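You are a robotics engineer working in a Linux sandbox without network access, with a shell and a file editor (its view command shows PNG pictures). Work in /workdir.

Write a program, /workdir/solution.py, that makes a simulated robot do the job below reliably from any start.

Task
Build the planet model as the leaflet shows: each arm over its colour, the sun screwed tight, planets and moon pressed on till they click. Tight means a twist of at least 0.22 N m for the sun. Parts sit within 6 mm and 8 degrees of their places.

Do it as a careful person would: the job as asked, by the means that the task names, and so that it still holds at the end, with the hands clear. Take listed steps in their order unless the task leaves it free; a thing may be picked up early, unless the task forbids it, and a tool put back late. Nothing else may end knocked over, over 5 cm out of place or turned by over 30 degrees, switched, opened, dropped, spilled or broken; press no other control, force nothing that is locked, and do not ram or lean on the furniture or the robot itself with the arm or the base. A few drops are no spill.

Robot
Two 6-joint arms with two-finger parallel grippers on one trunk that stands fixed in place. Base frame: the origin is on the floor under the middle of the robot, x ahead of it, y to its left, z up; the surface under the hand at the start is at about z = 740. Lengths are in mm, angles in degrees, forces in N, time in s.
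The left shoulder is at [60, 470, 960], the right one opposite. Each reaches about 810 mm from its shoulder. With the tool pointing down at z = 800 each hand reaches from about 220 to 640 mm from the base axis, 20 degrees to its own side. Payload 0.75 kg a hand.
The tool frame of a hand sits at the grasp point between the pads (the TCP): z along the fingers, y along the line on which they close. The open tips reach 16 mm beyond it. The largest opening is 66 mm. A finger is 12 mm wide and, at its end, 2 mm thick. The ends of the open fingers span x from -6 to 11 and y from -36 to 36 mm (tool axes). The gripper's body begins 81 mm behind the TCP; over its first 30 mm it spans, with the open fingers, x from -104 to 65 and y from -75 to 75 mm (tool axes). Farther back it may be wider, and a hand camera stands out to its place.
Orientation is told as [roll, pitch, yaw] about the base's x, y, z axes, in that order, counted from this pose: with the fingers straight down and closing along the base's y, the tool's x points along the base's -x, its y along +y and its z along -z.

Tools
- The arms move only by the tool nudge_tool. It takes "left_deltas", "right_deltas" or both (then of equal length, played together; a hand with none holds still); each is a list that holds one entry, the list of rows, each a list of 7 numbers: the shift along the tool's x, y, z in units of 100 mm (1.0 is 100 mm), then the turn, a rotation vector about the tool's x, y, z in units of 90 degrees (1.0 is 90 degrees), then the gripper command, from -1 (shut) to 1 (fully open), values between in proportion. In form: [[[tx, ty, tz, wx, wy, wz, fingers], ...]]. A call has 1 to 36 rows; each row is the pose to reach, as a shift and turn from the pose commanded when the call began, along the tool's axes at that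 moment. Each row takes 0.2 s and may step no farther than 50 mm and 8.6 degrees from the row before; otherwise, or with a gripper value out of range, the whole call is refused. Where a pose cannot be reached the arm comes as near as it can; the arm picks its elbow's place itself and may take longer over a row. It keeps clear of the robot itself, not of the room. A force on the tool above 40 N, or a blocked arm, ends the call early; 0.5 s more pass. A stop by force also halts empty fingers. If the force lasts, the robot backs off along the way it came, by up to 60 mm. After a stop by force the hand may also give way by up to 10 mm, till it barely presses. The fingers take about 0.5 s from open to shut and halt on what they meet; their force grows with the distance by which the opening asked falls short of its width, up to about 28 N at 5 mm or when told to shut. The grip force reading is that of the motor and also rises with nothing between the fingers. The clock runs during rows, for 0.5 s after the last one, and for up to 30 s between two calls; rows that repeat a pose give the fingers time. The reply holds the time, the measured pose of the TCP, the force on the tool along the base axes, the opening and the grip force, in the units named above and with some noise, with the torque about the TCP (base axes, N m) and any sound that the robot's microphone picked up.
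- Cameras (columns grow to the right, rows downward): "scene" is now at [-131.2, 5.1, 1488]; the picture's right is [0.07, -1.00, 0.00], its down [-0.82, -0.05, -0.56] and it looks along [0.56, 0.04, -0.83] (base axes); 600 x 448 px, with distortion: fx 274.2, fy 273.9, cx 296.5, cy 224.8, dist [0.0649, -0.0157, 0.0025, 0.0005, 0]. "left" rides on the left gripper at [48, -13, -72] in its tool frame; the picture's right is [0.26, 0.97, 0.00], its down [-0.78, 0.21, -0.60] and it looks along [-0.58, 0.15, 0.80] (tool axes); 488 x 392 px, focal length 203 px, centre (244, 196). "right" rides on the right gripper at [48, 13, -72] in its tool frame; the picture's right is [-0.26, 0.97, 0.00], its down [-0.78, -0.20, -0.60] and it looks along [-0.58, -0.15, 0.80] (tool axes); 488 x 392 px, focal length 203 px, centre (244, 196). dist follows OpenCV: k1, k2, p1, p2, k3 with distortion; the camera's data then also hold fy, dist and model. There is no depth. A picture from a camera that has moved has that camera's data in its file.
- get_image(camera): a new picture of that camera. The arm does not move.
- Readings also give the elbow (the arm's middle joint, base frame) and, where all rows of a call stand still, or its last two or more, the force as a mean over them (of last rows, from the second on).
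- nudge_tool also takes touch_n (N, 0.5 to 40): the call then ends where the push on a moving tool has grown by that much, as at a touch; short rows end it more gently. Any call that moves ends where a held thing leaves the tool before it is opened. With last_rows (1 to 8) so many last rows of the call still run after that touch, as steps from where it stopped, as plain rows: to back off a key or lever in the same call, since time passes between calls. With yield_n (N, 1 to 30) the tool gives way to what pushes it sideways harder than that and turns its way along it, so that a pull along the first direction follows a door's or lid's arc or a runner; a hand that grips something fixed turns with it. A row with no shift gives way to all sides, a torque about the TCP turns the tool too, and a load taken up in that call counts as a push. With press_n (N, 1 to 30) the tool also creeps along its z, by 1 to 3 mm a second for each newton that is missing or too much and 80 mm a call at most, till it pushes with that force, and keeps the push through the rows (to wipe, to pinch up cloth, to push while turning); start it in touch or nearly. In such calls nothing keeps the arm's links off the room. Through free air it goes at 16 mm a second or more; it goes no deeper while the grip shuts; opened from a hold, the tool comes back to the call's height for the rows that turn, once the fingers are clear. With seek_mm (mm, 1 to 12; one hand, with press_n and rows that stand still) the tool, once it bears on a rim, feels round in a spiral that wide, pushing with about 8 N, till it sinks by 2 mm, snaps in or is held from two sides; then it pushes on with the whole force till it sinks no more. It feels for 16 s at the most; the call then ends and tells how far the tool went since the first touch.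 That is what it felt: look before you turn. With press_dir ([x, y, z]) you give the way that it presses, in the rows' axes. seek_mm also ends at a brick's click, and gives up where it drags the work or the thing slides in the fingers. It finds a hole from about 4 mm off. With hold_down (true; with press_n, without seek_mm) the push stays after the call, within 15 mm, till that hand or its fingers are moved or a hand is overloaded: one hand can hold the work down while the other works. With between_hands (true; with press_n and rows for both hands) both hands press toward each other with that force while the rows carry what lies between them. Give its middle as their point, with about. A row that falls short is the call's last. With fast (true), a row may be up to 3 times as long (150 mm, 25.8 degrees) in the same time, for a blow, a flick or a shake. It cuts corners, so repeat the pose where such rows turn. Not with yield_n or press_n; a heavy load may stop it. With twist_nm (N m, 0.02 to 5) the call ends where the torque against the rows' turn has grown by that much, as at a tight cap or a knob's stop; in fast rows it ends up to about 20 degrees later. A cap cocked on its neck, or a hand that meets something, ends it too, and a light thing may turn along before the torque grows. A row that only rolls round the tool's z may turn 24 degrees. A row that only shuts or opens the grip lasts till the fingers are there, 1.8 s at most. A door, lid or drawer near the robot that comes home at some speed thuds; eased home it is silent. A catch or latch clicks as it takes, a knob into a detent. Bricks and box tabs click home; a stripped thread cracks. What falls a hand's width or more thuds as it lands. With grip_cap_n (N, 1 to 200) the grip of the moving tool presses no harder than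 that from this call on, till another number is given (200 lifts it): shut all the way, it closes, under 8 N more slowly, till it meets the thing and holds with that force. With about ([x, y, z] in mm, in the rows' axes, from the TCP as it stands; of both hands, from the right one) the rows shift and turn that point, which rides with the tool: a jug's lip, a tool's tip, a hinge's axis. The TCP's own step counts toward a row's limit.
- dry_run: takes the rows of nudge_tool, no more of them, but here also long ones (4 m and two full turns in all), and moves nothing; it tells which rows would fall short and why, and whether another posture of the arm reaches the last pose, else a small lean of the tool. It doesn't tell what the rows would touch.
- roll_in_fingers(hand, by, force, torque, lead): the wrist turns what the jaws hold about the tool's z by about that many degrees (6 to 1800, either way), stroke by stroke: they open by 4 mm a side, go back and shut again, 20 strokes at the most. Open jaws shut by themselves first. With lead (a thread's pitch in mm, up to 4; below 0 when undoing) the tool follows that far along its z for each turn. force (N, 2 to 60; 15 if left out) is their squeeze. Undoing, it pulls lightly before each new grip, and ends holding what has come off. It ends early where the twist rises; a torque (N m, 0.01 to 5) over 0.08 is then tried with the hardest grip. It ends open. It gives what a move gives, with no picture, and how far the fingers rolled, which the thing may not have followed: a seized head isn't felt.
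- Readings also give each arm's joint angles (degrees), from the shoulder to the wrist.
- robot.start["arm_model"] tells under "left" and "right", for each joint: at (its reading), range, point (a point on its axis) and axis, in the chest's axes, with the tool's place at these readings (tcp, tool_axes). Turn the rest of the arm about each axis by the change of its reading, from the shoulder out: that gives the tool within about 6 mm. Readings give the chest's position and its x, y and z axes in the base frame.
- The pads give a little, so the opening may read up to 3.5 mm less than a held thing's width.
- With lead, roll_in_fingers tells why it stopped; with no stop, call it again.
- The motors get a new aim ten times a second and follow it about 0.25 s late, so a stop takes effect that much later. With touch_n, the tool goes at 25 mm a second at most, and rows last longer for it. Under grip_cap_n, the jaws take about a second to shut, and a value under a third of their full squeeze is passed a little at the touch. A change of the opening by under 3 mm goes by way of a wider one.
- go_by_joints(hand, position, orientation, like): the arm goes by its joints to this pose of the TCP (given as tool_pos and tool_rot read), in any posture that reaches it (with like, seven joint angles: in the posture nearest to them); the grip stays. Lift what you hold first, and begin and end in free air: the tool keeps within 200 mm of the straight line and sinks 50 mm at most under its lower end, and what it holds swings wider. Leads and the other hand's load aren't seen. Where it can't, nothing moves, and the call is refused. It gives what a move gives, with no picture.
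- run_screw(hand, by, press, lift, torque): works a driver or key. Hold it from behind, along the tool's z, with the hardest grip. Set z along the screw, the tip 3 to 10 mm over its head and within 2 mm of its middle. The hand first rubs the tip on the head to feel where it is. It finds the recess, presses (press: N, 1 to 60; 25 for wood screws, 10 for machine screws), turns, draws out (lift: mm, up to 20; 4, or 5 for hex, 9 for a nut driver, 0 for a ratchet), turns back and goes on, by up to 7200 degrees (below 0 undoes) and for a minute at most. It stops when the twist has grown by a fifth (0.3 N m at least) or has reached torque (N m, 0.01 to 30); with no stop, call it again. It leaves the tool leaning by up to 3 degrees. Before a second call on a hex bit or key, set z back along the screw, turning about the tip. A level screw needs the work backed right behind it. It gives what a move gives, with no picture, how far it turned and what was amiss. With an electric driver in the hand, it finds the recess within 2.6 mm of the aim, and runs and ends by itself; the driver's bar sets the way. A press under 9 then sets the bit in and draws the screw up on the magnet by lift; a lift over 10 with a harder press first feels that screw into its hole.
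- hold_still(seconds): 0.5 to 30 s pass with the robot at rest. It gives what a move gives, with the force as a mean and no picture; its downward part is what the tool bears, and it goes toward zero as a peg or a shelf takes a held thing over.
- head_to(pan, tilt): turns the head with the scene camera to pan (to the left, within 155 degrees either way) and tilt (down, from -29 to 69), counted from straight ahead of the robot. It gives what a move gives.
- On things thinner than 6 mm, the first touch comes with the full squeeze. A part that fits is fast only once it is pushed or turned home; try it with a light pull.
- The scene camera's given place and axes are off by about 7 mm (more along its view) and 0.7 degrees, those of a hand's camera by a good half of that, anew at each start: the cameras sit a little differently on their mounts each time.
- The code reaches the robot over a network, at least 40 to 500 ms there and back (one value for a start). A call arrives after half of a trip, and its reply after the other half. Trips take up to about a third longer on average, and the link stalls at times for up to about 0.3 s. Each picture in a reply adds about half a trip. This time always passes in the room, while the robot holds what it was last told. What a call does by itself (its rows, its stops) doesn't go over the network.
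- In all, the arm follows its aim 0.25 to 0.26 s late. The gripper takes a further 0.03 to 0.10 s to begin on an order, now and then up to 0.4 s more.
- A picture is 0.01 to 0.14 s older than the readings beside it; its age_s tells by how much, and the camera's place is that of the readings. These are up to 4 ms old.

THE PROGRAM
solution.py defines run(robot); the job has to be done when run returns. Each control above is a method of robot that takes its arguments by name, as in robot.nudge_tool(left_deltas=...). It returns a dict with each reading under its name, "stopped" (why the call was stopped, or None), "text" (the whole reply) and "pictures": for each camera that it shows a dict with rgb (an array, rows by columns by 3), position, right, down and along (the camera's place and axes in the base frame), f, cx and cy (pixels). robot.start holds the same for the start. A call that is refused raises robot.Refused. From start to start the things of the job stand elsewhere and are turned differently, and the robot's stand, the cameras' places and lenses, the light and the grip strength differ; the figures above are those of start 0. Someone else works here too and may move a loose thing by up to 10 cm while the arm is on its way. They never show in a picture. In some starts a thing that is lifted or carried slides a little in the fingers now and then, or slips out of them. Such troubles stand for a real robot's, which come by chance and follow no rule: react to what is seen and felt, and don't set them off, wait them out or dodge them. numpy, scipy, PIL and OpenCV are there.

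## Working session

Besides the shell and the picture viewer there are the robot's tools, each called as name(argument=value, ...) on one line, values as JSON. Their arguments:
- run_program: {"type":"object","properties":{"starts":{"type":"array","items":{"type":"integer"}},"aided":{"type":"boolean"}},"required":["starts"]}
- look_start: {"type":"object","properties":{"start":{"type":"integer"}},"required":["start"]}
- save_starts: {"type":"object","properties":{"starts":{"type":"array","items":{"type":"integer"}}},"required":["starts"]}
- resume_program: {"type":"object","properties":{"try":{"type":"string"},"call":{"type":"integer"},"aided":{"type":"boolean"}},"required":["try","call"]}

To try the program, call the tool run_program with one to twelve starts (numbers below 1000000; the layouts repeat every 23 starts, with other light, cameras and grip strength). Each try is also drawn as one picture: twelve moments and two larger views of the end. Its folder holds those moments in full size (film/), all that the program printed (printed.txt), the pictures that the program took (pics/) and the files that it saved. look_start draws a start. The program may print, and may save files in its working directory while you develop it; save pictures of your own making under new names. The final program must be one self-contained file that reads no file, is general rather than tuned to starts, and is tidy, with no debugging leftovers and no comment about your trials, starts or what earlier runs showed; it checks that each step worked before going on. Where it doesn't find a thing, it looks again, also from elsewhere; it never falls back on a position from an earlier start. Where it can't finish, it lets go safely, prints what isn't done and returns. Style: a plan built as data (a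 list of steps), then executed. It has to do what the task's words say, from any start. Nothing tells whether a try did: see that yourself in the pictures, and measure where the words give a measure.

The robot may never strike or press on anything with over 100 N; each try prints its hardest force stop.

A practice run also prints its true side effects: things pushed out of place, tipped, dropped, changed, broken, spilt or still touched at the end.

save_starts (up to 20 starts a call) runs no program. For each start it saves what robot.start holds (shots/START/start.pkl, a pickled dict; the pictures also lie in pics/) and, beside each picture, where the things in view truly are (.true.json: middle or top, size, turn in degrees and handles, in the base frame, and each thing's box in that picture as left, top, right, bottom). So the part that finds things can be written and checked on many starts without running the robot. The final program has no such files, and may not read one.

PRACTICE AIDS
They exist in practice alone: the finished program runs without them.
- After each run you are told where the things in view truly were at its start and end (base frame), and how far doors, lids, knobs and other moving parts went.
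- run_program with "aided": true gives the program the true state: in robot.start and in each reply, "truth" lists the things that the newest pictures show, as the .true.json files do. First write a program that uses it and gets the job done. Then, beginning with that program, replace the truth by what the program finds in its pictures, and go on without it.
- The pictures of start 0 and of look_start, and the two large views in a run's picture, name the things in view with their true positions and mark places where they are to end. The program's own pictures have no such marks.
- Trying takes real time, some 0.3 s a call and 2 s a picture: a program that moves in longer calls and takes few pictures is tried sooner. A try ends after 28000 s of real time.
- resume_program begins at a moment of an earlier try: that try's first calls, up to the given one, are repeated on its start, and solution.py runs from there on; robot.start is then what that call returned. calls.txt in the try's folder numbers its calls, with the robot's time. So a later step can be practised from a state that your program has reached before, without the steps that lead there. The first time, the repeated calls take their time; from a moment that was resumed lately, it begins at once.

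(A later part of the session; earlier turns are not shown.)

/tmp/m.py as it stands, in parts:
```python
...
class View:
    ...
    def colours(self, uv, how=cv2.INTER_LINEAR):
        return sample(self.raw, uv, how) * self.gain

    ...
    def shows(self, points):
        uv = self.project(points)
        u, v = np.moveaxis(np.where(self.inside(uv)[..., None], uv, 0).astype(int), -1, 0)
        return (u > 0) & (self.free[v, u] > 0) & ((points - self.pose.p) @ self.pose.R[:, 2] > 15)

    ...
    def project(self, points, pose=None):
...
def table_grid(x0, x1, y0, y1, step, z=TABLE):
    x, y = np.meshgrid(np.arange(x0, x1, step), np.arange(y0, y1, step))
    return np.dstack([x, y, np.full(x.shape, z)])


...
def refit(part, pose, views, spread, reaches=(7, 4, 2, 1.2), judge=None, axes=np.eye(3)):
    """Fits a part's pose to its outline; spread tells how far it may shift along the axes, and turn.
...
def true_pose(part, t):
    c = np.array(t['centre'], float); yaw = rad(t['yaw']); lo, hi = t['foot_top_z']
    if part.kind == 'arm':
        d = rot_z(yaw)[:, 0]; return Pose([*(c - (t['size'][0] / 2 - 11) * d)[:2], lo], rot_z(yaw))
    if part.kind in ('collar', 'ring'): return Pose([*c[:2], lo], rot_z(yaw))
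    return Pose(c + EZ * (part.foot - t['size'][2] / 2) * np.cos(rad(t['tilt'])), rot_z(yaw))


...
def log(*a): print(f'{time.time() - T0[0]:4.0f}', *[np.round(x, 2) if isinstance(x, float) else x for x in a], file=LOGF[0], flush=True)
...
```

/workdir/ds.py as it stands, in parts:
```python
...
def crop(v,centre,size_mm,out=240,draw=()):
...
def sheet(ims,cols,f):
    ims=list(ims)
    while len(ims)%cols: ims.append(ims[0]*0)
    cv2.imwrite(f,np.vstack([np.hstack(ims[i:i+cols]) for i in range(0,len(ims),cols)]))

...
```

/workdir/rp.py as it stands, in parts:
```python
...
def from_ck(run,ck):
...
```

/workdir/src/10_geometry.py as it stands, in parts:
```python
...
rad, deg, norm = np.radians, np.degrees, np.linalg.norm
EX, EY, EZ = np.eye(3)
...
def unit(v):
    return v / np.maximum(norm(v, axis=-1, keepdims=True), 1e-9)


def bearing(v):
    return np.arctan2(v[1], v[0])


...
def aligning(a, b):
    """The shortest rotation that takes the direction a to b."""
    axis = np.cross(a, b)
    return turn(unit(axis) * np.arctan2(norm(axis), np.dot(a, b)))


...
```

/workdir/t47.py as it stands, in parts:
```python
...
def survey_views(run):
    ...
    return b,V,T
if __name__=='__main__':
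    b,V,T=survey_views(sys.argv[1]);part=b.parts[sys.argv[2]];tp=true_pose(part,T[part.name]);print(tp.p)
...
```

```bash
cd /workdir && awk '/CHECKPOINT step 15 /,/CHECKPOINT step 16 /' runs/033_start92/log.txt | grep -v "   dip\|twist\|lower\|stroke" | cut -c1-170 | head -70
```

```text
1646 CHECKPOINT step 15 call 707
1646 plan orange planet right 1.0 [ 25.  22. 121.  -0.  37.  25.] [75. 45. 51. -1. 84. -6.] lean 0
1653   seen [ 0.2  0.4 -0.7] [-160.2  141.3] 0.5 [err [-0.5 -0.6 -1.6] tilt 0]
1654 plan orange planet right 19.0 [16. 36. 99. 15. 71. 22.] [ 21.  34. 107. -46.  44. -64.] lean 115
1663   seen [-0.9 -0.3 -1.6] [91.5 55. ] 0.64 [err [-1.4 -0.8 -3.2] tilt 0]
1663 plan orange planet right 3.1 [ 42.  38. 103. -32.  70. -30.] [  1.  29. 108.  20.  35. -66.] lean 15
1674   seen [ 1.8 -1.7 -2.1] [171.  55.] 0.55 [err [ 0.3 -2.5 -5.3] tilt 0]
1674 plan orange planet right 2.9 [ 33.  22. 123. -27.  36.  54.] [ -1.  64.  48.  17. 109.  22.] lean 45
1682   seen [-0.8  2.3  3.1] [172.5  55. ] 0.4 [err [-0.4 -0.3 -2.2] tilt 0]
1697 found orange planet [ 375.3 -324.9  765.5] [0. 0.] 0.65 [err [-0.3 -0.8 -2.5] tilt 0]
1698 plan orange planet right 2.6 [ 25.  22. 121.  -0.  37.  25.] [ 7. 33. 98. -0. 48.  0.] lean 0
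1704   seen [ 0.9  3.  -3.9] [-108.5  144.1] 0.5 [err [ 0.7  2.2 -6.4] tilt 0]
1705 plan orange planet right 18.3 [ 24.  24. 117.   2.  42.  23.] [  8.  35.  96.  -3.  51. -88.] lean 143
1713   seen [-0.8 -0.4 -1.2] [-122.5  143.2] 0.6 [err [-0.1  1.8 -7.6] tilt 0]
1713 TROUBLE the orange planet could not be picked up call 749
1719 plan orange planet right 18.6 [ 17.  35. 102.  15.  66.  23.] [ 19.  36. 100. -35.  51. -62.] lean 129
1726   seen [-1.7 -3.3  0.9] [48.5 55. ] 0.61 [err [-1.8 -1.5 -6.7] tilt 0]
1726 plan orange planet right 3.3 [ 33.  40.  96. -15.  76.   5.] [ 17.  33. 102. -32.  47. 108.] lean 23
1733   seen [ 2.7 -2.7 -0.9] [139.  137.1] 0.59 [err [ 0.9 -4.2 -7.6] tilt 0]
1734 plan orange planet right 18.5 [ 23.  28. 111.   2.  52.   7.] [ -1.  31. 106.  24.  39.  78.] lean 130
1743   seen [-3.8  5.1 -1.7] [-62.5 145.8] 0.5 [err [-2.9  0.8 -9.3] tilt 0]
1744 plan orange planet right 18.1 [ 24.  28. 112.   2.  51.   8.] [ 11.  38.  91. -10.  58. -58.] lean 146
1751   seen [ 5.3 -2.3  0.9] [179.5 138.3] 0.55 [err [ 2.4 -1.4 -8.4] tilt 0]
1753 plan orange planet right 19.4 [ 23.  30. 107.   2.  57.   7.] [  0.  28. 114.  31.  26. 111.] lean 124
1759   seen [-6.6  2.1 -2. ] [ 20.2 144.9] 0.54 [err [ -4.2   0.7 -10.3] tilt 0]
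1759 TROUBLE the orange planet could not be picked up call 778
1766 plan orange planet right 18.1 [ 24.  30. 109.   2.  56.   7.] [ 6. 43. 82.  2. 70.  5.] lean 160
1773   seen [ 0.7 -0.4  0.1] [ 20.2 144.9] 0.5 [err [ -3.5   0.3 -10.2] tilt 0]
1782   grip 37.0 [ 1.9 -0.2 12.5] [ 1.8 -0.  12. ] [1.7 1.2 9.7]
1787   held [-2.6  0.2 -1.1] [  1.8 -14.   -0.5] 0.44 [err [-0.4 -0.1 -9.7] tilt 2] mine 159
1790   held [-0.  -0.2  0. ] [-0.1 -0.3  0. ] 0.56 [err [-2.4 -0.2 -9.2] tilt 14] mine 145
1798   down [ 1.6  5.4 -1.4] [-5.1  0.   4.2]
1806 plan orange planet right 17.5 [ 3. 51. 69.  8. 85. 16.] [ 5. 51. 68.  2. 86.  5.] lean 169
1809 missed orange planet [err [-147.    -5.1   -1.7] tilt 55]
1809   seen [0. 0. 0.] [  5.8 144.7] 0.0 [err [-147.    -5.1   -1.7] tilt 55]
1811 missed orange planet [err [-147.    -5.1   -1.7] tilt 55]
1815 missed orange planet [err [-147.    -5.1   -1.7] tilt 55]
1817 missed orange planet [err [-147.    -5.1   -1.7] tilt 55]
1820 missed orange planet [err [-147.    -5.1   -1.7] tilt 55]
1824 found orange planet [ 643.7 -406.1  759.6] [70.8 55. ] 0.79 [err [ 0.2  3.1 -0.7] tilt 55]
1824 plan orange planet right 3.1 [ 11.  58.  51. -16.  67. 136.] [ -1.  64.  48.  17. 109.  22.] lean 45
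1834   seen [-0.1 -0.5 -1.1] [71.4 54.9] 0.72 [err [ 0.1  2.6 -1.8] tilt 55]
1846   grip 38.1 [ 2.9 -0.5 11.3] [ 2.9  0.3 10.4] [-2.7  0.8  4. ]
1852   held [-0.5 -0.3 -0.3] [-0.2 -0.1  0.4] 0.69 [err [-0.1  2.6 -1.3] tilt 53] mine 53
1858   held [0.1 0.2 0.1] [-0. -0.  0.] 0.79 [err [-1.4 -0.1 -1.1] tilt 1] mine 1
1867   down [ 2.1  5.  -1.2] [-9.2  0.5  5. ]
1874 plan orange planet right 0.8 [  8.  31. 104.  -4.  38.  35.] [ 74.  38.  63.   2.  72. -22.] lean 8
1883   seen [ 1.8  3.6 -0.2] [171.1   1.6] 0.65 [err [-0.6 -1.1 -1.3] tilt 0]
1890   grip 38.1 [ 1.9 -0.1  8.5] [1.8 0.1 8.1] [1.1 0.3 4.1]
1896   held [-0.3 -0.2 -0.1] [-0.  0. -0.] 0.72 [err [-0.3 -0.4 -1.1] tilt 1] mine 3
1908   held [0.1 0.1 0.1] [ 0.  0. -0.] 0.59 [err [-1.2  0.2 -1.4] tilt 2] mine 0
1908   dial 48 [-1.   0.1  0. ] -0.2
1911   held [-0.  0. -0.] [ 0.  0. -0.] 0.57 [err [ 0.2  0.5 -1.4] tilt 2] mine 0
1911   dial 49 [0.  0.2 0. ] -0.05
1911   pin [-0.3  0.7  0.2] 0.51 [yaw 0.4]
1945    peck [0. 0.] [-0.2  0.4 -8.5] [0.6 3.7 5.1] True [err [ 0.4  0.  -1.1] tilt 1] mine 1
1953   after [ 0.   0.2 -0.5] [0. 0. 0.] 0.62 [err [-0.2 -0.5  0.4] tilt 0]
1953 CHECKPOINT step 16 call 868
```

```bash
cd /workdir && awk '/CHECKPOINT step 9 /,/CHECKPOINT step 10 /' runs/033_start98/log.txt | grep -v "   dip\|twist\|lower" | cut -c1-170 | head -40; echo; awk '/CHECKPOINT step 15 /,/CHECKPOINT step 16 /' runs/033_start98/log.txt | grep -v "   dip\|twist\|lower\|stroke\|missed\|grip\|down" | cut -c1-150 | head -64
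```

```text
 736 CHECKPOINT step 9 call 358
 736 plan sun right 0.5 [ 8. 36. 92.  0. 53.  8.] [61. 42. 55.  0. 83.  1.] lean 0
 745   seen [0.1 0.2 1.2] [0. 0.] 0.88 [err [ 1.8  0.8 -0.8] tilt 0]
 752   grip 50.5 [0.3 0.5 6.7] [0.8 0.6 6.2] [1.8 0.2 8.7]
 757   held [ 0.1  0.1 -0. ] [-0.  0.  0.] 0.78 [err [ 1.   0.9 -0.2] tilt 1] mine 1
 760 TROUBLE the right arm stopped early (stopped in row 6 (right hand): the held thing left the tool; the commanded pose is now the measured one) call 371
 771 missed sun [err [ 52.9 -84.5   8.5] tilt 63]
 775 missed sun [err [ 52.9 -84.5   8.5] tilt 63]
 777 missed sun [err [ 52.9 -84.5   8.5] tilt 63]
 779 missed sun [err [ 52.9 -84.5   8.5] tilt 63]
 783 found sun [ 472.  -254.1  772.1] [-74.5  63.8] 0.93 [err [ 3.2 -5.6 -0.7] tilt 63]
 784 plan sun right 5.7 [ 7. 44. 96. 60. 62. 29.] [ -1.  27. 111. -22.  39.  83.] lean 15
 794   seen [0.  0.4 1.1] [-74.6  63.4] 0.92 [err [ 3.2 -5.1  0.4] tilt 63]
 799   grip 50.7 [3.8 0.2 6.8] [3.9 0.1 6.8] [-1.5 -0.6  0.2]
 803   held [-0.   0.1 -0.1] [ 0.3 -0.2  0.2] 0.8 [err [ -2.7 -10.4  41.2] tilt 63] mine 62
 809   held [1.1 0.3 1.2] [ 0.  -0.5 -0. ] 0.81 [err [1.3 3.6 1.1] tilt 1] mine 1
 815   down [-1.1 -1.6  1. ] [-0.5  0.4 11. ]
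 821 plan sun right 0.5 [ -8.  28. 105.   1.  46.  -0.] [61. 42. 55.  0. 83.  1.] lean 0
 827   seen [-1.3 -3.2 -1.3] [-83.7   0.8] 0.61 [err [ 1.9  1.  -0.4] tilt 0]
 834   grip 50.4 [0.3 0.4 7.2] [0.3 0.5 7. ] [ 1.9 -0.1  7.3]
 839   held [0.2 0.2 0.1] [ 0. -0. -0.] 0.78 [err [ 1.8  0.3 -0.6] tilt 0] mine 0
 848   held [-0.   0.1 -0.2] [ 0. -0. -0.] 0.79 [err [ 0.8 -0.3  0. ] tilt 1] mine 2
 848   dial 62 [ 0.4 -0.1  0. ] -0.16
 883      push [ 0.3 -0.5 -4.9] [3.4 8.7 6. ] False
 888      push [ 0.3 -0.5 -4.9] [4.9 7.5 4.4] False
 893      push [ 0.3 -0.5 -4.9] [2.1 6.2 6.1] False
 893    peck [0. 0.] [ 0.3 -0.5 -4.9] [2.1 6.2 6.1] False [err [ 0.3 -0.4 -0.9] tilt 0] mine 1
 894   held [ 0.  -0.1 -0.2] [-0. -0.  0.] 0.78 [err [ 0.3 -0.3 -0.6] tilt 0] mine 1
 904   stroke 239 0.07 [-0.7  0.1 10.8] 50.5 [err [ 0.  0. -5.] tilt 0]
 937   stroke 479 0.08 [-0.8  0.5  9.6] 50.4 [err [ 0.  0. -4.] tilt 0]
 973   stroke 719 0.03 [-0.3 -0.3  9.9] 50.5 [err [ 0.  0. -4.] tilt 0]
1000   stroke 959 0.05 [-0.9  0.3  7.6] 50.5 [err [ 0.  0. -3.] tilt 0]
1028   stroke 1199 0.09 [-0.4 -0.5  6.9] 50.4 [err [ 0.  0. -2.] tilt 0]
1053   stroke 1439 0.08 [-0.7 -0.1  7.7] 50.3 [err [ 0.  0. -2.] tilt 0]
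1117   stroke 1680 0.06 [-1.1  0.3  5.8] 50.4 [err [ 0.  0. -1.] tilt 0]
1190   stroke 1920 0.09 [-0.8 -0.1  6.7] 50.5 [err [0. 0. 0.] tilt 0]
1265   stroke 2160 0.12 [-0.7 -0.9  3.5] 50.6 [err [0. 0. 0.] tilt 0]
1295   stroke 2206 0.49 [-0.6 -0.8  5.1] 50.6 [err [0. 0. 0.] tilt 0]
1302   after [ 0.1 -2.   0.3] [0. 0. 0.] 0.84 [err [0. 0. 0.] tilt 0]
1302 CHECKPOINT step 10 call 559

1838 CHECKPOINT step 15 call 835
1840 plan orange planet right 8.5 [ 46.  35.  97.   6.  41. -33.] [ 24.  42. 108.  72.  63. -77.] lean 57
1848   seen [0.  0.2 1.2] [147.   81.1] 0.67 [err [-4.2  2.6 -0.4] tilt 79]
1850 plan orange planet right 17.0 [ 50.  32. 106.  -9.  27. -88.] [ 46.  42.  87.   5.  74. 157.] lean 75
1858   seen [ 0.3  0.3 -0.2] [147.   81.1] 0.65 [err [-3.9  2.9 -0.6] tilt 79]
1870   held [ 0.1 -0.1  0.1] [-1.2  2.8  2.8] 0.79 [err [-3.8  3.  -1.1] tilt 80] mine 84
1888   held [-0. -0.  0.] [-0.1  0.3  0.1] 0.79 [err [-2.  -3.3 -0. ] tilt 50] mine 54
1904 plan orange planet right 3.1 [ 41.  28. 114.  23.  38. -41.] [31. 49. 82. 38. 80. 40.] lean 45
1919   seen [ 1.  -0.2 -1. ] [-105.7   54.9] 0.76 [err [-1.5 -2.9 -1.4] tilt 54]
1932   held [-0.1 -0.2 -0. ] [ 0.  -0.   0.1] 0.61 [err [-1.2 -2.7 -1.2] tilt 53] mine 54
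1940   held [-0.1 -0.1 -0. ] [-0. -0.  0.] 0.75 [err [-0.6 -0.4 -1.1] tilt 0] mine 0
1954 plan orange planet right 1.1 [ 47.  30. 107.   3.  37. -19.] [ 74.  40.  60.   3.  73. -18.] lean 8
1961   seen [0. 0. 0.] [168.4   0.5] -0.16 [err [-28.7 111.3   7.4] tilt 79]
1977 found orange planet [ 374.1 -258.5  758.7] [153.   76.3] 0.78 [err [-3.   2.2 -1.1] tilt 79]
1977 plan orange planet right 4.4 [ 51.  31. 115. -47.  48. 106.] [31. 49. 82. 38. 80. 40.] lean 45
1988   seen [ 0.6 -0.3  0.5] [153.   76.3] 0.61 [err [-2.5  1.9 -0.5] tilt 79]
2001   held [-0.6 -0.1 -0.3] [ 0.1  0.1 -0.2] 0.64 [err [-3.4  1.5 -0.6] tilt 79] mine 77
2007   held [-0.  -0.1 -0. ] [ 0.  0. -0.] 0.69 [err [-1.2  0.2 -0.8] tilt 3] mine 1
2020 plan orange planet right 1.1 [ 47.  30. 107.   3.  37. -18.] [ 74.  40.  60.   3.  73. -18.] lean 8
2025   seen [0. 0. 0.] [138.    0.5] -0.16 [err [87.  26.8  7. ] tilt 54]
2040 found orange planet [ 263.4 -175.9  758. ] [-26.   55.1] 0.82 [err [ 2.3 -1.2 -2.4] tilt 54]
2041 plan orange planet right 3.5 [  43.   33.  107.   25.   59. -116.] [36. 42. 90. 29. 67. 46.] lean 30
2051   seen [-0.9  1.  -0.2] [-26.   55.1] 0.66 [err [ 1.4 -0.2 -2.6] tilt 54]
2062   held [-1.  -0.3 -0.8] [ 0.1 -0.  -0.1] 0.77 [err [ 1.2  0.  -1.3] tilt 53] mine 53
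2069   held [-0.3 -0.3  0.8] [ 0.   0.2 -0. ] 0.76 [err [-1.  -0.6 -2.3] tilt 1] mine 1
2080 plan orange planet right 1.0 [ 47.  30. 107.   3.  37. -18.] [ 74.  40.  60.   3.  73. -18.] lean 8
2088   seen [0.9 0.3 0.4] [-129.   55.] 0.49 [err [-0.7  1.1 -2.3] tilt 0]
2088 plan orange planet right 3.1 [ 48.  28. 110.   2.  32.  -5.] [31. 49. 82. 38. 80. 40.] lean 45
2095   seen [-0.   0.1  0.3] [-129.   55.] 0.59 [err [-0.7  1.2 -2. ] tilt 0]
2106   held [-0.4 -0.1 -0.2] [-0.1  0.1  0. ] 0.66 [err [ 0.1  0.9 -1.7] tilt 1] mine 54
2114   held [-0.1 -0.2 -0.1] [ 0.  0. -0.] 0.72 [err [ 1.6 -1.2 -1. ] tilt 54] mine 1
2127 plan orange planet right 1.1 [ 47.  30. 107.   3.  37. -18.] [ 74.  40.  60.   3.  73. -18.] lean 8
2133   seen [0. 0. 0.] [153.1   0.7] -0.14 [err [-27.7  30.4   7. ] tilt 150]
2150 found orange planet [ 377.1 -178.2  758.6] [160.9  55. ] 0.82 [err [ 2.   1.5 -1. ] tilt 150]
2151 plan orange planet right 3.1 [ 47.  32. 105. -14.  40.  76.] [31. 49. 82. 38. 80. 40.] lean 45
2160   seen [-0.  -0.1  0.2] [150.7  55. ] 0.72 [err [ 1.9  1.4 -0.8] tilt 150]
2173   held [-0.5 -0.1 -0.2] [-0.  -0.  -0.1] 0.69 [err [ 2.   1.  -0.5] tilt 151] mine 56
2177   held [-0.  -0.3  0. ] [-0. -0. -0.] 0.6 [err [-2.5  2.2 -1. ] tilt 135] mine 1
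2191 plan orange planet right 1.1 [ 47.  30. 107.   3.  37. -19.] [ 74.  40.  60.   3.  73. -18.] lean 8
2197   seen [-3.2  2.8 -0. ] [153.2   0.6] -0.03 [err [-12.4  15.4   5.7] tilt 114]
2214 found orange planet [ 355.2 -157.9  758.9] [-62.  113.3] 0.83 [err [-1.9  3.8 -1.6] tilt 114]
2215 plan orange planet right 17.1 [ 46.  33. 101.   0.  46.  76.] [ 49.  33. 100.   0.  47. -12.] lean 113
2225   seen [ 0.1 -0.2 -0.1] [-62.6 115.9] 0.73 [err [-1.8  3.6 -1.7] tilt 114]
2240 plan orange planet right 17.2 [ 46.  33. 101.   0.  46.  76.] [ 48.  35.  98.   2.  50. -13.] lean 116
2242   seen [0.3 7.5 0.1] [-62.6 115.9] 0.11 [err [-23.5  32.1  -1.5] tilt 55]
2261 found orange planet [ 379.1 -179.8  759.3] [81.2 55.1] 0.82 [err [-0.   2.9 -1.1] tilt 55]
2262 plan orange planet right 3.7 [ 49.  47.  79. -13.  76. -27.] [  35.   34.  105.   42.   49. -119.] lean 30
2271   seen [ 0.1 -0.4  0.2] [80.4 54.9] 0.81 [err [ 0.1  2.5 -0.9] tilt 55]
2283   held [0.  0.  0.1] [0.3 0.3 0.4] 0.74 [err [ 0.5  3.1 -0.8] tilt 57] mine 57
2291   held [ 0.1 -0.2  0. ] [-0.1 -0.2  0.1] 0.74 [err [-0.4  0.3 -0.4] tilt 0] mine 1
2306 TROUBLE no hold serves to fit the orange planet call 1073
2311 plan orange planet right 1.1 [ 48.  29. 108.   0.  36.   0.] [ 74.  40.  60.   3.  73. -18.] lean 8
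2319   seen [ 0.4 -0.4 -0.4] [123.    0.4] 0.53 [err [-0.2  0.4 -0.9] tilt 0]
2330   held [-0.5 -0.1 -0.2] [ 0.  0. -0.] 0.67 [err [-0.3  0.2 -0.8] tilt 1] mine 2
2336   held [0.  0.1 0.1] [ 0.  0. -0.] 0.75 [err [-0.8 -0.  -0.7] tilt 1] mine 2
2336   dial 51 [-0.9  0.4  0. ] -0.24
2338   held [-0.1 -0.   0. ] [ 0.  0. -0.] 0.75 [err [ 0.4 -0.2 -1. ] tilt 1] mine 1
2338   dial 56 [-0.2  0.2  0. ] -0.03
2338   pin [-1.  1.  0.] 0.48 [yaw -0.9]
2380    peck [0. 0.] [ 0.8  0.4 -7.9] [2.1 8.  2.5] True [err [-0.1 -0.7 -0.8] tilt 2] mine 1
2385   after [-0.2  0.7 -0.4] [0. 0. 0.] 0.65 [err [ 0.3 -1.2  0.1] tilt 0]
2385 CHECKPOINT step 16 call 1109
```

```bash
cd /workdir && awk '/CHECKPOINT step 17 /,0' runs/033_start101/log.txt | cut -c1-170 | head -60; grep -h "ring \[\|  planet \[" runs/033*/log.txt runs/031*/log.txt | grep -v found | cut -c1-170
```

```text
2388 CHECKPOINT step 17 call 824
2388 plan planet ring right 1.3 [ 29.  41.  89. -11.  38.  37.] [45. 44. 54.  0. 68. -0.] lean 15
2397   seen [-0.6  0.   1.3] [0. 0.] 0.79 [err [ 2.  -0.2  0.1] tilt 0]
2400    dip [2.  2.7 1.7]
2403    dip [-0.1  1.4 -1.4]
2405   grip 10.9 [ 3.4 -1.6 14.6] [ 8.3 -1.  20.1] [-1.4 -0.7 11.5]
2412 plan planet ring right 1.2 [ 29.  40.  90. -11.  38.  37.] [45. 44. 54.  0. 68. -0.] lean 15
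2415 missed planet ring [err [-1.  18.8 10.1] tilt 16]
2415   seen [  1.3 -14.3   0.1] [0. 0.] 0.28 [err [ 0.3  4.5 10.2] tilt 16]
2419 missed planet ring [err [-1.  18.8 10.1] tilt 16]
2427 missed planet ring [err [-1.  18.8 10.1] tilt 16]
2431 missed planet ring [err [-1.  18.8 10.1] tilt 16]
2437 found planet ring [ 527.2 -265.   751.7] [0. 0.] 0.59 [err [ 1.8 -0.1  6.7] tilt 16]
2438 plan planet ring right 1.6 [ 19.  42.  87.  18.  45. -68.] [45. 44. 54.  0. 68. -0.] lean 15
2448   seen [-0.4 -0.4  0.7] [0. 0.] 0.47 [err [ 1.4 -0.5  7.5] tilt 16]
2451    dip [-4.4  2.5  0.7]
2453    dip [1.3 0.4 0.6]
2456   grip 55.8 [ 1.8 -0.5 13. ] [ 1.4  0.1 12.8] [1.  0.8 6.7]
2462   held [-1.2  0.4 -1.7] [ -0.6 -12.6   0.1] 0.47 [err [1.3 1.5 9.5] tilt 17] mine 14
2469   held [1.6 0.  1. ] [-0.2 -1.1  0. ] 0.44 [err [2.1 0.7 3.6] tilt 4] mine 1
2469   dial 53 [ 2.9 -0.9  0. ] 0.71
2474   held [ 0.1 -0.4 -0.1] [-0.2 -2.   0. ] 0.47 [err [-3.2 -0.9 -0. ] tilt 3] mine 1
2474   dial 49 [-3.9 -4.3  0. ] -0.29
2474   planet [ 1.1 -0.9 -0. ] 0.16 [err [ 1.5 -0.4 -0.3] tilt 0]
2481    dip [16.4  2.7 23.4]
2486    dip [25.3 -0.2 26.2]
2490    dip [27.8 -0.2 -4.4]
2494    dip [25.2  0.2 -1.9]
2498    dip [24.1  0.6  7.9]
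2502    dip [23.5  0.3 14.5]
2506    dip [25.5  0.9  1.4]
2510    dip [23.5  0.2  1.1]
2514    dip [21.1  0.7 15. ]
2519    dip [22.9  0.6 -0.4]
2524    dip [23.1 -0.1  6.1]
2528    dip [22.6  0.1 22.4]
2534    dip [24.  -0.5 12.8]
2538    dip [24.2  0.1 -1.7]
2541      lower 13.03 [-0.2  0.   0.5] False
2544      lower 9.5 [-0.9 -0.7  0.9] False
2547      lower 10.9 [-1.1 -1.8  0.2] False
2549      lower 10.46 [-1.6 -0.8  1.8] False
2552      lower 7.14 [ 0.1 -0.1  1.3] False
2553      lower 7.12 [ 0.1 -1.5  0.1] False
2556      lower 4.94 [-1.7 -0.9  0.7] False
2558      lower 4.77 [ 0.  -0.3  1.2] False
2562      lower 1.34 [0.6 1.2 8. ] False
2562   ring [-11.9 -11.7   1.8] [0.6 1.2 8. ] [err [ 0.8  2.  18.6] tilt 40] mine 4
2572   after [-0.6  0.6  1.1] [ 0.1 -7.1  0. ] 0.19 [err [-42.6  41.5 153.7] tilt 169]
2575   after [-0.2  1.9 -2.1] [-7.  -0.6  0. ] 0.13 [err [-42.6  41.5 153.7] tilt 169]
2580   after [-0.5  1.2  1.6] [-2.2 -3.6  0. ] 0.18 [err [-42.6  41.5 153.7] tilt 169]
2584   after [-0.5  0.6  1.9] [-7.4 -7.2 -0. ] 0.15 [err [-42.6  41.5 153.7] tilt 169]
2584 TROUBLE the planet ring is not in its place call 898
2587 missed planet ring [err [-42.6  41.5 153.7] tilt 169]
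2590 missed planet ring [err [-42.6  41.5 153.7] tilt 169]
2600 missed planet ring [err [-42.6  41.5 153.7] tilt 169]
2603 missed planet ring [err [-42.6  41.5 153.7] tilt 169]
2603 found planet ring [528.5 -88.6 746.6] [0. 0.] 0.53 [err [2.  5.4 8.6] tilt 169]
2603 plan planet ring right 3.8 [ 35.  50.  76.  26.  29. -45.] [45. 33. 78.  1. 40. -1.] lean 30
2611   seen [-0.2  0.5  0. ] [0. 0.] 0.15 [err [1.8 5.9 8.6] tilt 169]
1725   planet [ 0.8 -0.5 -0. ] 0.5 [err [ 0.5 -0.3  0.3] tilt 0]
1741   ring [-0.2 -0.6 -0.4] [8.3 7.4 0.3] [err [ 1.1 -0.5  0.9] tilt 2] mine 2
2415 missed planet ring [err [-1.  18.8 10.1] tilt 16]
2419 missed planet ring [err [-1.  18.8 10.1] tilt 16]
2427 missed planet ring [err [-1.  18.8 10.1] tilt 16]
2431 missed planet ring [err [-1.  18.8 10.1] tilt 16]
2474   planet [ 1.1 -0.9 -0. ] 0.16 [err [ 1.5 -0.4 -0.3] tilt 0]
2562   ring [-11.9 -11.7   1.8] [0.6 1.2 8. ] [err [ 0.8  2.  18.6] tilt 40] mine 4
2587 missed planet ring [err [-42.6  41.5 153.7] tilt 169]
2590 missed planet ring [err [-42.6  41.5 153.7] tilt 169]
2600 missed planet ring [err [-42.6  41.5 153.7] tilt 169]
2603 missed planet ring [err [-42.6  41.5 153.7] tilt 169]
2047   planet [1.4 0.5 0. ] 0.34 [err [-0.1 -0.3  0.4] tilt 0]
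2066   ring [-0.3 -0.4  0.4] [ 5.9  5.4 -0.1] [err [ 0.3 -0.4  0.8] tilt 2] mine 2
2342   planet [0.6 0.1 0. ] 0.51 [err [-0.   0.2  0.3] tilt 0]
2373   ring [-0.5 -1.4  1.6] [ 5.8  5.2 -0.2] [err [0.3 0.3 1. ] tilt 3] mine 2
2102   planet [-1.2 -0.6  0. ] 0.61 [err [0.2 1.9 0.3] tilt 0]
2150   ring [-0.  -0.1  1. ] [2.5 1.7 0.7] [err [-0.1  1.4  1.3] tilt 3] mine 3
2488   planet [ 2.3 -0.2 -0.1] 0.28 [err [ 1.6 -0.9  0. ] tilt 0]
2525   ring [ 0.8 -1.3  0.2] [9.6 8.9 2.8] [err [-0.1  0.5  1.1] tilt 2] mine 2
1918   planet [-0.4 -9.  -0.1] 0.42 [err [-1.5 -0.9  0.7] tilt 0]
1954   ring [-0.4  0.   1.3] [ 5.1  5.3 -0.1] [err [-2.  -1.3  1. ] tilt 2] mine 2
2157   planet [0.3 0.  0.1] 0.43 [err [0.6 1.1 0.3] tilt 0]
2167   ring [ 0.1 -0.  12.4] [5.9 5.1 1.1] [err [ 0.7  1.2 -0.3] tilt 0] mine 0
2530   planet [-0.1 -0.2 -0.1] 0.26 [err [ 0.5 -0.1 -0.1] tilt 0]
2544   ring [ 0.6 -0.5 12.8] [0.9 1.5 1.3] [err [ 1.2  0.5 -0.3] tilt 1] mine 0
```

```bash
cd /workdir && awk '/CHECKPOINT step 15 /,/CHECKPOINT step 16 /' runs/033_start98/log.txt | grep -B1 -A2 " down " | cut -c1-140 | grep -v "^--\|missed" | head -40; sed -n '868,876p' runs/033_start101/calls.txt | cut -c1-200; for r in runs/033*; do echo $r $(grep -c " plan " $r/log.txt) $(grep -c " peck " $r/log.txt) $(grep -c " press " $r/log.txt) $(grep -c "blocked" $r/log.txt) $(tail -1 $r/log.txt); done
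```

```text
1894    dip [-5.6  2.1  7.6]
1897   down [-0.3 -6.3 -0. ] [0.9 0.5 5.5]
1904 plan orange planet right 3.1 [ 41.  28. 114.  23.  38. -41.] [31. 49. 82. 38. 80. 40.] lean 45
1919   seen [ 1.  -0.2 -1. ] [-105.7   54.9] 0.76 [err [-1.5 -2.9 -1.4] tilt 54]
1945    dip [-3.4 -2.9  5.6]
1948   down [ 3.4 -4.3 -0.8] [-2.7 -1.6  3.3]
1954 plan orange planet right 1.1 [ 47.  30. 107.   3.  37. -19.] [ 74.  40.  60.   3.  73. -18.] lean 8
2011    dip [-3.3 -2.6  5.6]
2014   down [ 3.1 -2.9 -0.6] [-4.7 -2.5  2.6]
2020 plan orange planet right 1.1 [ 47.  30. 107.   3.  37. -18.] [ 74.  40.  60.   3.  73. -18.] lean 8
2073    dip [-2.6 -5.1  5.9]
2075   down [ 0.6 -6.9 -2.7] [ 2.9 -0.2  5.5]
2080 plan orange planet right 1.0 [ 47.  30. 107.   3.  37. -18.] [ 74.  40.  60.   3.  73. -18.] lean 8
2088   seen [0.9 0.3 0.4] [-129.   55.] 0.49 [err [-0.7  1.1 -2.3] tilt 0]
2118    dip [-3.3 -2.4  5.5]
2121   down [ 2.4 -4.3 -1.3] [-3.7 -1.5  1.4]
2127 plan orange planet right 1.1 [ 47.  30. 107.   3.  37. -18.] [ 74.  40.  60.   3.  73. -18.] lean 8
2182    dip [-3.3 -2.3  5.4]
2184   down [ 2.9 -4.1 -1.8] [-4.5 -2.6  1.8]
2191 plan orange planet right 1.1 [ 47.  30. 107.   3.  37. -19.] [ 74.  40.  60.   3.  73. -18.] lean 8
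2197   seen [-3.2  2.8 -0. ] [153.2   0.6] -0.03 [err [-12.4  15.4   5.7] tilt 114]
2297    dip [3.6 2.6 5.8]
2300   down [ 1.5 -4.9 -0.4] [1.1 0.1 7.4]
2306 TROUBLE no hold serves to fit the orange planet call 1073
2311 plan orange planet right 1.1 [ 48.  29. 108.   0.  36.   0.] [ 74.  40.  60.   3.  73. -18.] lean 8
868 1885.7 s nudge_tool
869 1888.6 s nudge_tool
870 1891.4 s nudge_tool
871 1894.2 s nudge_tool
872 1897.0 s nudge_tool
873 1899.8 s nudge_tool
874 1902.6 s nudge_tool
875 1905.5 s nudge_tool
876 1908.2 s nudge_tool
runs/033_start100 18 15 0 0 1764 real 1764 {'nudge_tool': 1534, 'head_to': 2, 'get_image': 148} calls 753
runs/033_start101 23 22 0 0 2675 real 2675 {'nudge_tool': 2347, 'head_to': 2, 'get_image': 240} calls 939
runs/033_start92 35 15 0 0 2088 real 2088 {'nudge_tool': 1791, 'head_to': 2, 'get_image': 178} calls 941
runs/033_start93 32 15 0 0 2391 real 2391 {'nudge_tool': 2112, 'head_to': 2, 'get_image': 180} calls 1098
runs/033_start95 57 13 0 0 3132 real 3132 {'nudge_tool': 2651, 'head_to': 2, 'get_image': 279} calls 1350
runs/033_start96 18 15 0 1 2177 real 2177 {'nudge_tool': 1883, 'head_to': 2, 'get_image': 196} calls 759
runs/033_start98 43 15 0 0 2547 real 2547 {'nudge_tool': 2220, 'head_to': 2, 'get_image': 221} calls 1182
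runs/033_start99 18 15 0 0 1978 real 1978 {'nudge_tool': 1723, 'head_to': 2, 'get_image': 161} calls 762
```

```bash
cd /workdir && cat > t50.py <<'E'
from t47 import *
ims=[]
for run in ['031_start70','031_start72','031_start80','031_start86']:
    b,V,T=survey_views(run);part=b.parts['orange planet'];print(run,T[part.name]['tilt'],part.pose.p,true_pose(part,T[part.name]).p)
    vs=sorted([v for v in V if v.shows(part.pose(part.spots)).all()],key=lambda v:norm(v.pose.p-part.pose.p))[:6]
    ims+=[crop(v,part.pose.p,75,200) for v in vs]+[np.zeros((200,200,3),'u1')]*(6-len(vs))
    print([(round(norm(v.pose.p-part.pose.p)),round(deg(np.arcsin(unit(v.pose.p-part.pose.p)[2])))) for v in vs])
sheet(ims,6,'v/a.png')
E
python3 t50.py
```

```text
031_start70 0 [ 724.69 -145.33  766.03] [ 716. -146.  768.]
[(308, 42), (341, 45), (364, 35), (424, 41), (456, 39), (481, 23)]
031_start72 61 [641.35   4.06 757.61] [642.     5.   759.94]
[(302, 43), (317, 44), (327, 47), (366, 31), (402, 37), (411, 38)]
031_start80 0 [ 405.51 -429.48  767.67] [ 406. -430.  768.]
[(285, 48), (539, 30), (769, 13), (800, 12)]
031_start86 0 [647.12  39.9  767.64] [648.  42. 768.]
[(284, 46), (339, 38), (369, 40), (380, 27), (386, 27), (403, 37)]
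```

View /workdir/v/a.png

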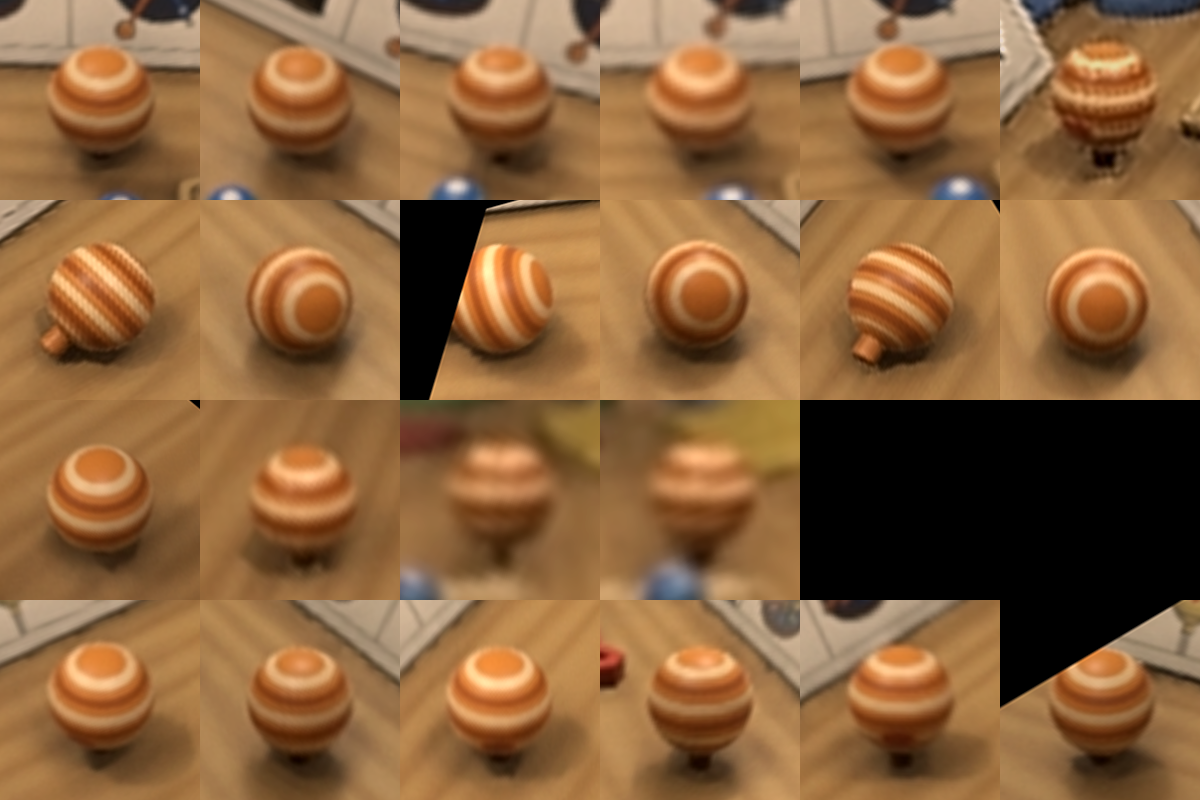

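```bash
cd /workdir && cat > t51.py <<'E'
from rp import *
b,V,L=from_ck('031_start86',max(int(f.split('_')[-1][:-4]) for f in glob.glob('runs/031_start86/ck_*.pkl') if int(f.split('_')[-1][:-4])<200))
ims=[]
for n in ['yellow planet','orange planet','sun','red planet','blue planet','green planet','planet ring','brass collar']:
    part=b.parts[n];c=[]
    for i,v in V.items():
        if n in v.T:
            p=true_pose(part,v.T[n]);d=norm(v.pose.p-p.p)
            if v.shows(p(part.spots)).mean()>.6: c.append((d,i,p))
    c.sort(key=lambda x:x[0])
    for d,i,p in [c[0],c[min(4,len(c)-1)],c[min(7,len(c)-1)]]:
        ims.append(crop(V[i],p.p,part.radius*2+26,200))
sheet(ims,6,'v/a.png')
E
python3 t51.py
```

```text
(no output)
```

View /workdir/v/a.png

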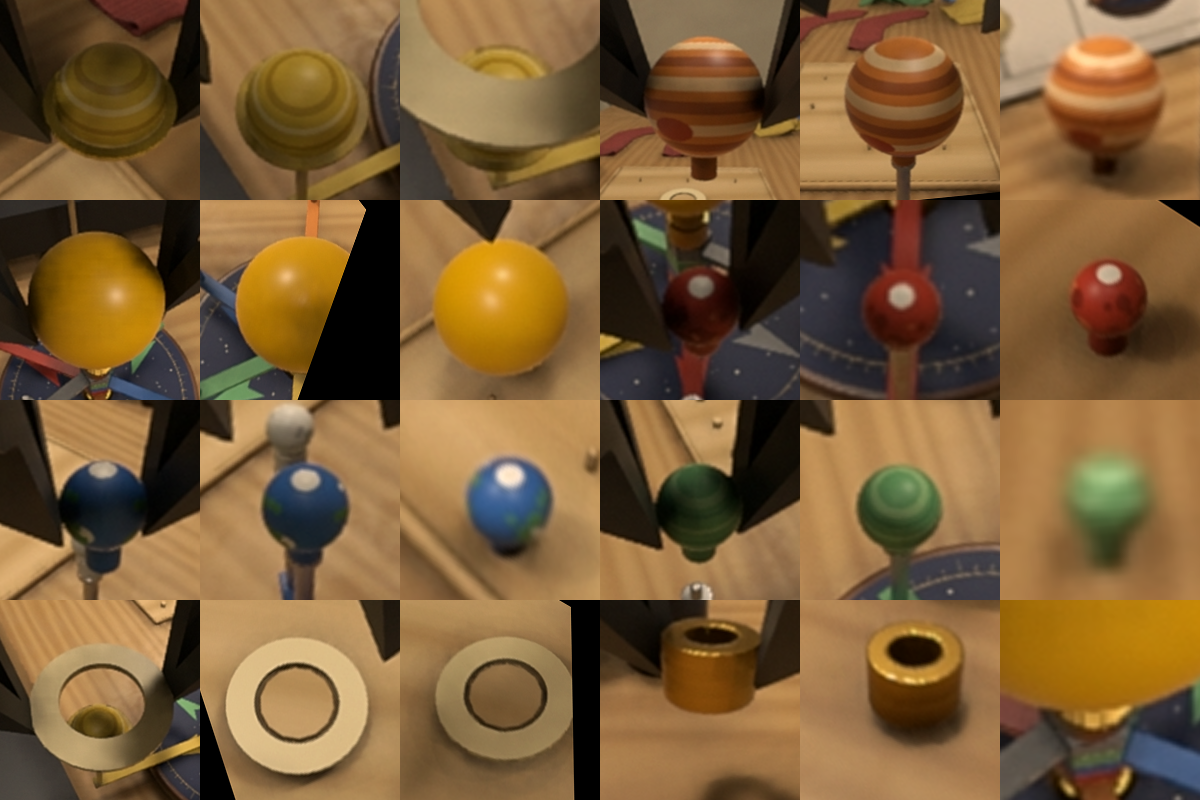

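```bash
cd /workdir && cat > t52.py <<'E'
from rp import *
b,V,L=from_ck('031_start86',max(int(f.split('_')[-1][:-4]) for f in glob.glob('runs/031_start86/ck_*.pkl') if int(f.split('_')[-1][:-4])<200))
n='orange planet';part=b.parts[n];rng=np.random.default_rng(0);N=unit(rng.normal(size=(40000,3)))
im=np.full((500,1200,3),255,'u1');k=0
for i,v in V.items():
    if n in v.T and v.T[n]['tilt']<=1:
        p=true_pose(part,v.T[n]);d=norm(v.pose.p-p.p)
        if d<150 and v.shows(p(part.spots)).mean()>.6:
            p,me=refit(part,p,[v],[3,3,3,0,0,0]);
            if me<.5: continue
            P=p.p+20*N;ok=((N*unit(v.pose.p-P)).sum(1)>.4)&v.shows(P)
            c=np.log(v.colours(v.project(P[ok])[None])[0]+6);z=N[ok,2];f=c[:,1]-c[:,0]
            bins=np.linspace(-1,1,81);j=np.digitize(z,bins);pts=[(600+590*z[j==a].mean(),-np.median(f[j==a])*400) for a in np.unique(j) if (j==a).sum()>5]
            cv2.polylines(im,[np.array(pts).astype('i4')],False,rng.integers(0,200,3).tolist(),1,cv2.LINE_AA);k+=1;print(i,round(d),me)
for z in np.arange(-1,1.01,.1): cv2.putText(im,f'{z:.1f}',(int(590+590*z),490),0,.4,(0,0,0));cv2.line(im,(int(600+590*z),470),(int(600+590*z),0),(220,220,220))
cv2.imwrite('v/a.png',im)
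E
python3 t52.py
```

```text
678 92 0.5473684210526316
688 85 0.6538461538461539
690 85 0.6623376623376623
703 98 0.6888888888888889
```

View /workdir/v/a.png

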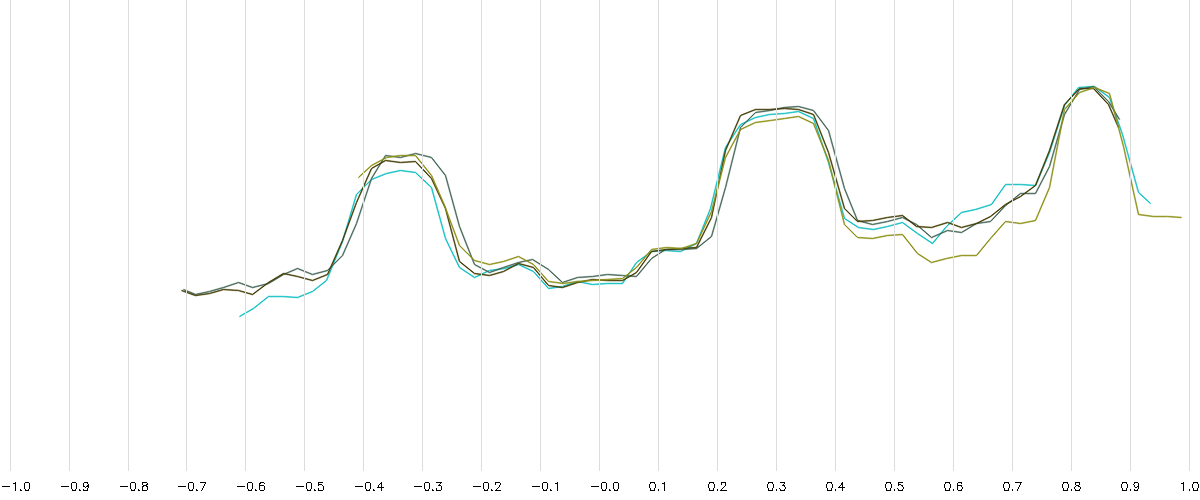

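```bash
cd /workdir && cat > t53.py <<'E'
from t47 import *
def patches(part,pose,views):
    out=[]
    for view in views:
        c=refit(part,pose,[view],[1.5,1.5,.1,0,0,0],(2,1.2),None,aligning(EZ,unit(pose.p-view.pose.p)))[0].p
        disc=table_grid(-.85,.86,-.85,.86,.04,0);r2=(disc**2).sum(2)
        n=(disc+EZ*np.sqrt(np.maximum(1-r2,0))[...,None])@aligning(EZ,unit(view.pose.p-c)).T
        P=c+part.radius*n;col=np.log(view.colours(view.project(P))+6);f=col[...,1]-col[...,0]
        ok=(r2<.72)&view.shows(P);out.append((n,f,ok))
    return out
def grad(P):
    M=[]
    for n,f,ok in P:
        ok=cv2.erode(ok.astype('u1'),np.ones((3,3)))>0
        fy,fx=np.gradient(cv2.GaussianBlur(f,(0,0),.7));ny,nx=np.gradient(n,axis=(0,1))
        M.append((nx*fy[...,None]-ny*fx[...,None])[ok])
    M=np.vstack(M);w=np.ones(len(M))
    for _ in range(5):
        a=np.linalg.eigh((M.T*w)@M)[1][:,0];w=1/(1+(unit(M)@a/.2)**2)
    return a*np.sign(a[2])
def templ(P):
    N=[];F=[]
    for n,f,ok in P:
        k=ok.astype('f4');N.append(n[ok]);F.append((f-cv2.GaussianBlur(f*k,(0,0),6)/(cv2.GaussianBlur(k,(0,0),6)+1e-6))[ok])
    N,F=np.vstack(N),np.concatenate(F);a=EZ
    for span,step in((1.6,.1),(.12,.015)):
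        g=table_grid(-span,span,-span,span,step,0).reshape(-1,3);A=Rotation.from_rotvec(g).apply(EZ)@aligning(EZ,a).T
        s=-np.cos(9.6*np.minimum(abs(np.arcsin((A@N.T).clip(-1,1)+0)),1.31))@F;a=A[s.argmax()]
    return a*np.sign(a[2]),s.max()/norm(F)/np.sqrt(len(F)/2)
if __name__=='__main__':
  n='orange planet'
  for run in ['031_start86','031_start72','031_start80','030_start25']:
    try: b,V,L=from_ck(run,max(int(f.split('_')[-1][:-4]) for f in glob.glob(f'runs/{run}/ck_*.pkl') if int(f.split('_')[-1][:-4])<200))
    except ValueError: continue
    part=b.parts[n];c=0
    for i,v in V.items():
        if n in v.T and c<14:
            t=v.T[n];p=true_pose(part,t);d=norm(v.pose.p-p.p)
            if d<260 and v.shows(p(part.spots)).mean()>.6:
                p,me=refit(part,p,[v],[4,4,1,0,0,0])
                if me<.4: continue
                P=patches(part,p,[v]);g=grad(P);a,s=templ(P);c+=1
                print(run,i,round(d),round(me,2),'true',t['tilt'],'grad',deg([np.arccos(g[2]),bearing(g)]).round(1),'templ',deg([np.arccos(a[2]),bearing(a)]).round(1),round(s,2))
E
python3 t53.py
```

```text
031_start86 186 173 0.5 true 0 grad [  1.8 -50. ] templ [  1.9 116.6] 0.65
031_start86 675 150 0.6 true 0 grad [  0.6 -95.1] templ [  1.9 153.4] 0.92
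031_start86 678 92 0.56 true 0 grad [  1.4 -62.8] templ [  1.9 116.6] 0.71
031_start86 686 86 0.5 true 3 grad [  4.3 -74.5] templ [ 41.4 -18.8] 0.59
031_start86 688 85 0.64 true 1 grad [ 0.1 31.8] templ [  0.9 180. ] 0.66
031_start86 690 85 0.67 true 0 grad [  1. 135.] templ [  1.9 153.4] 0.67
031_start86 703 98 0.7 true 0 grad [ 1.3 86.7] templ [ 1.7 90. ] 0.83
031_start72 297 201 0.48 true 61 grad [  62.7 -103.7] templ [  60.2 -104.5] 0.86
```

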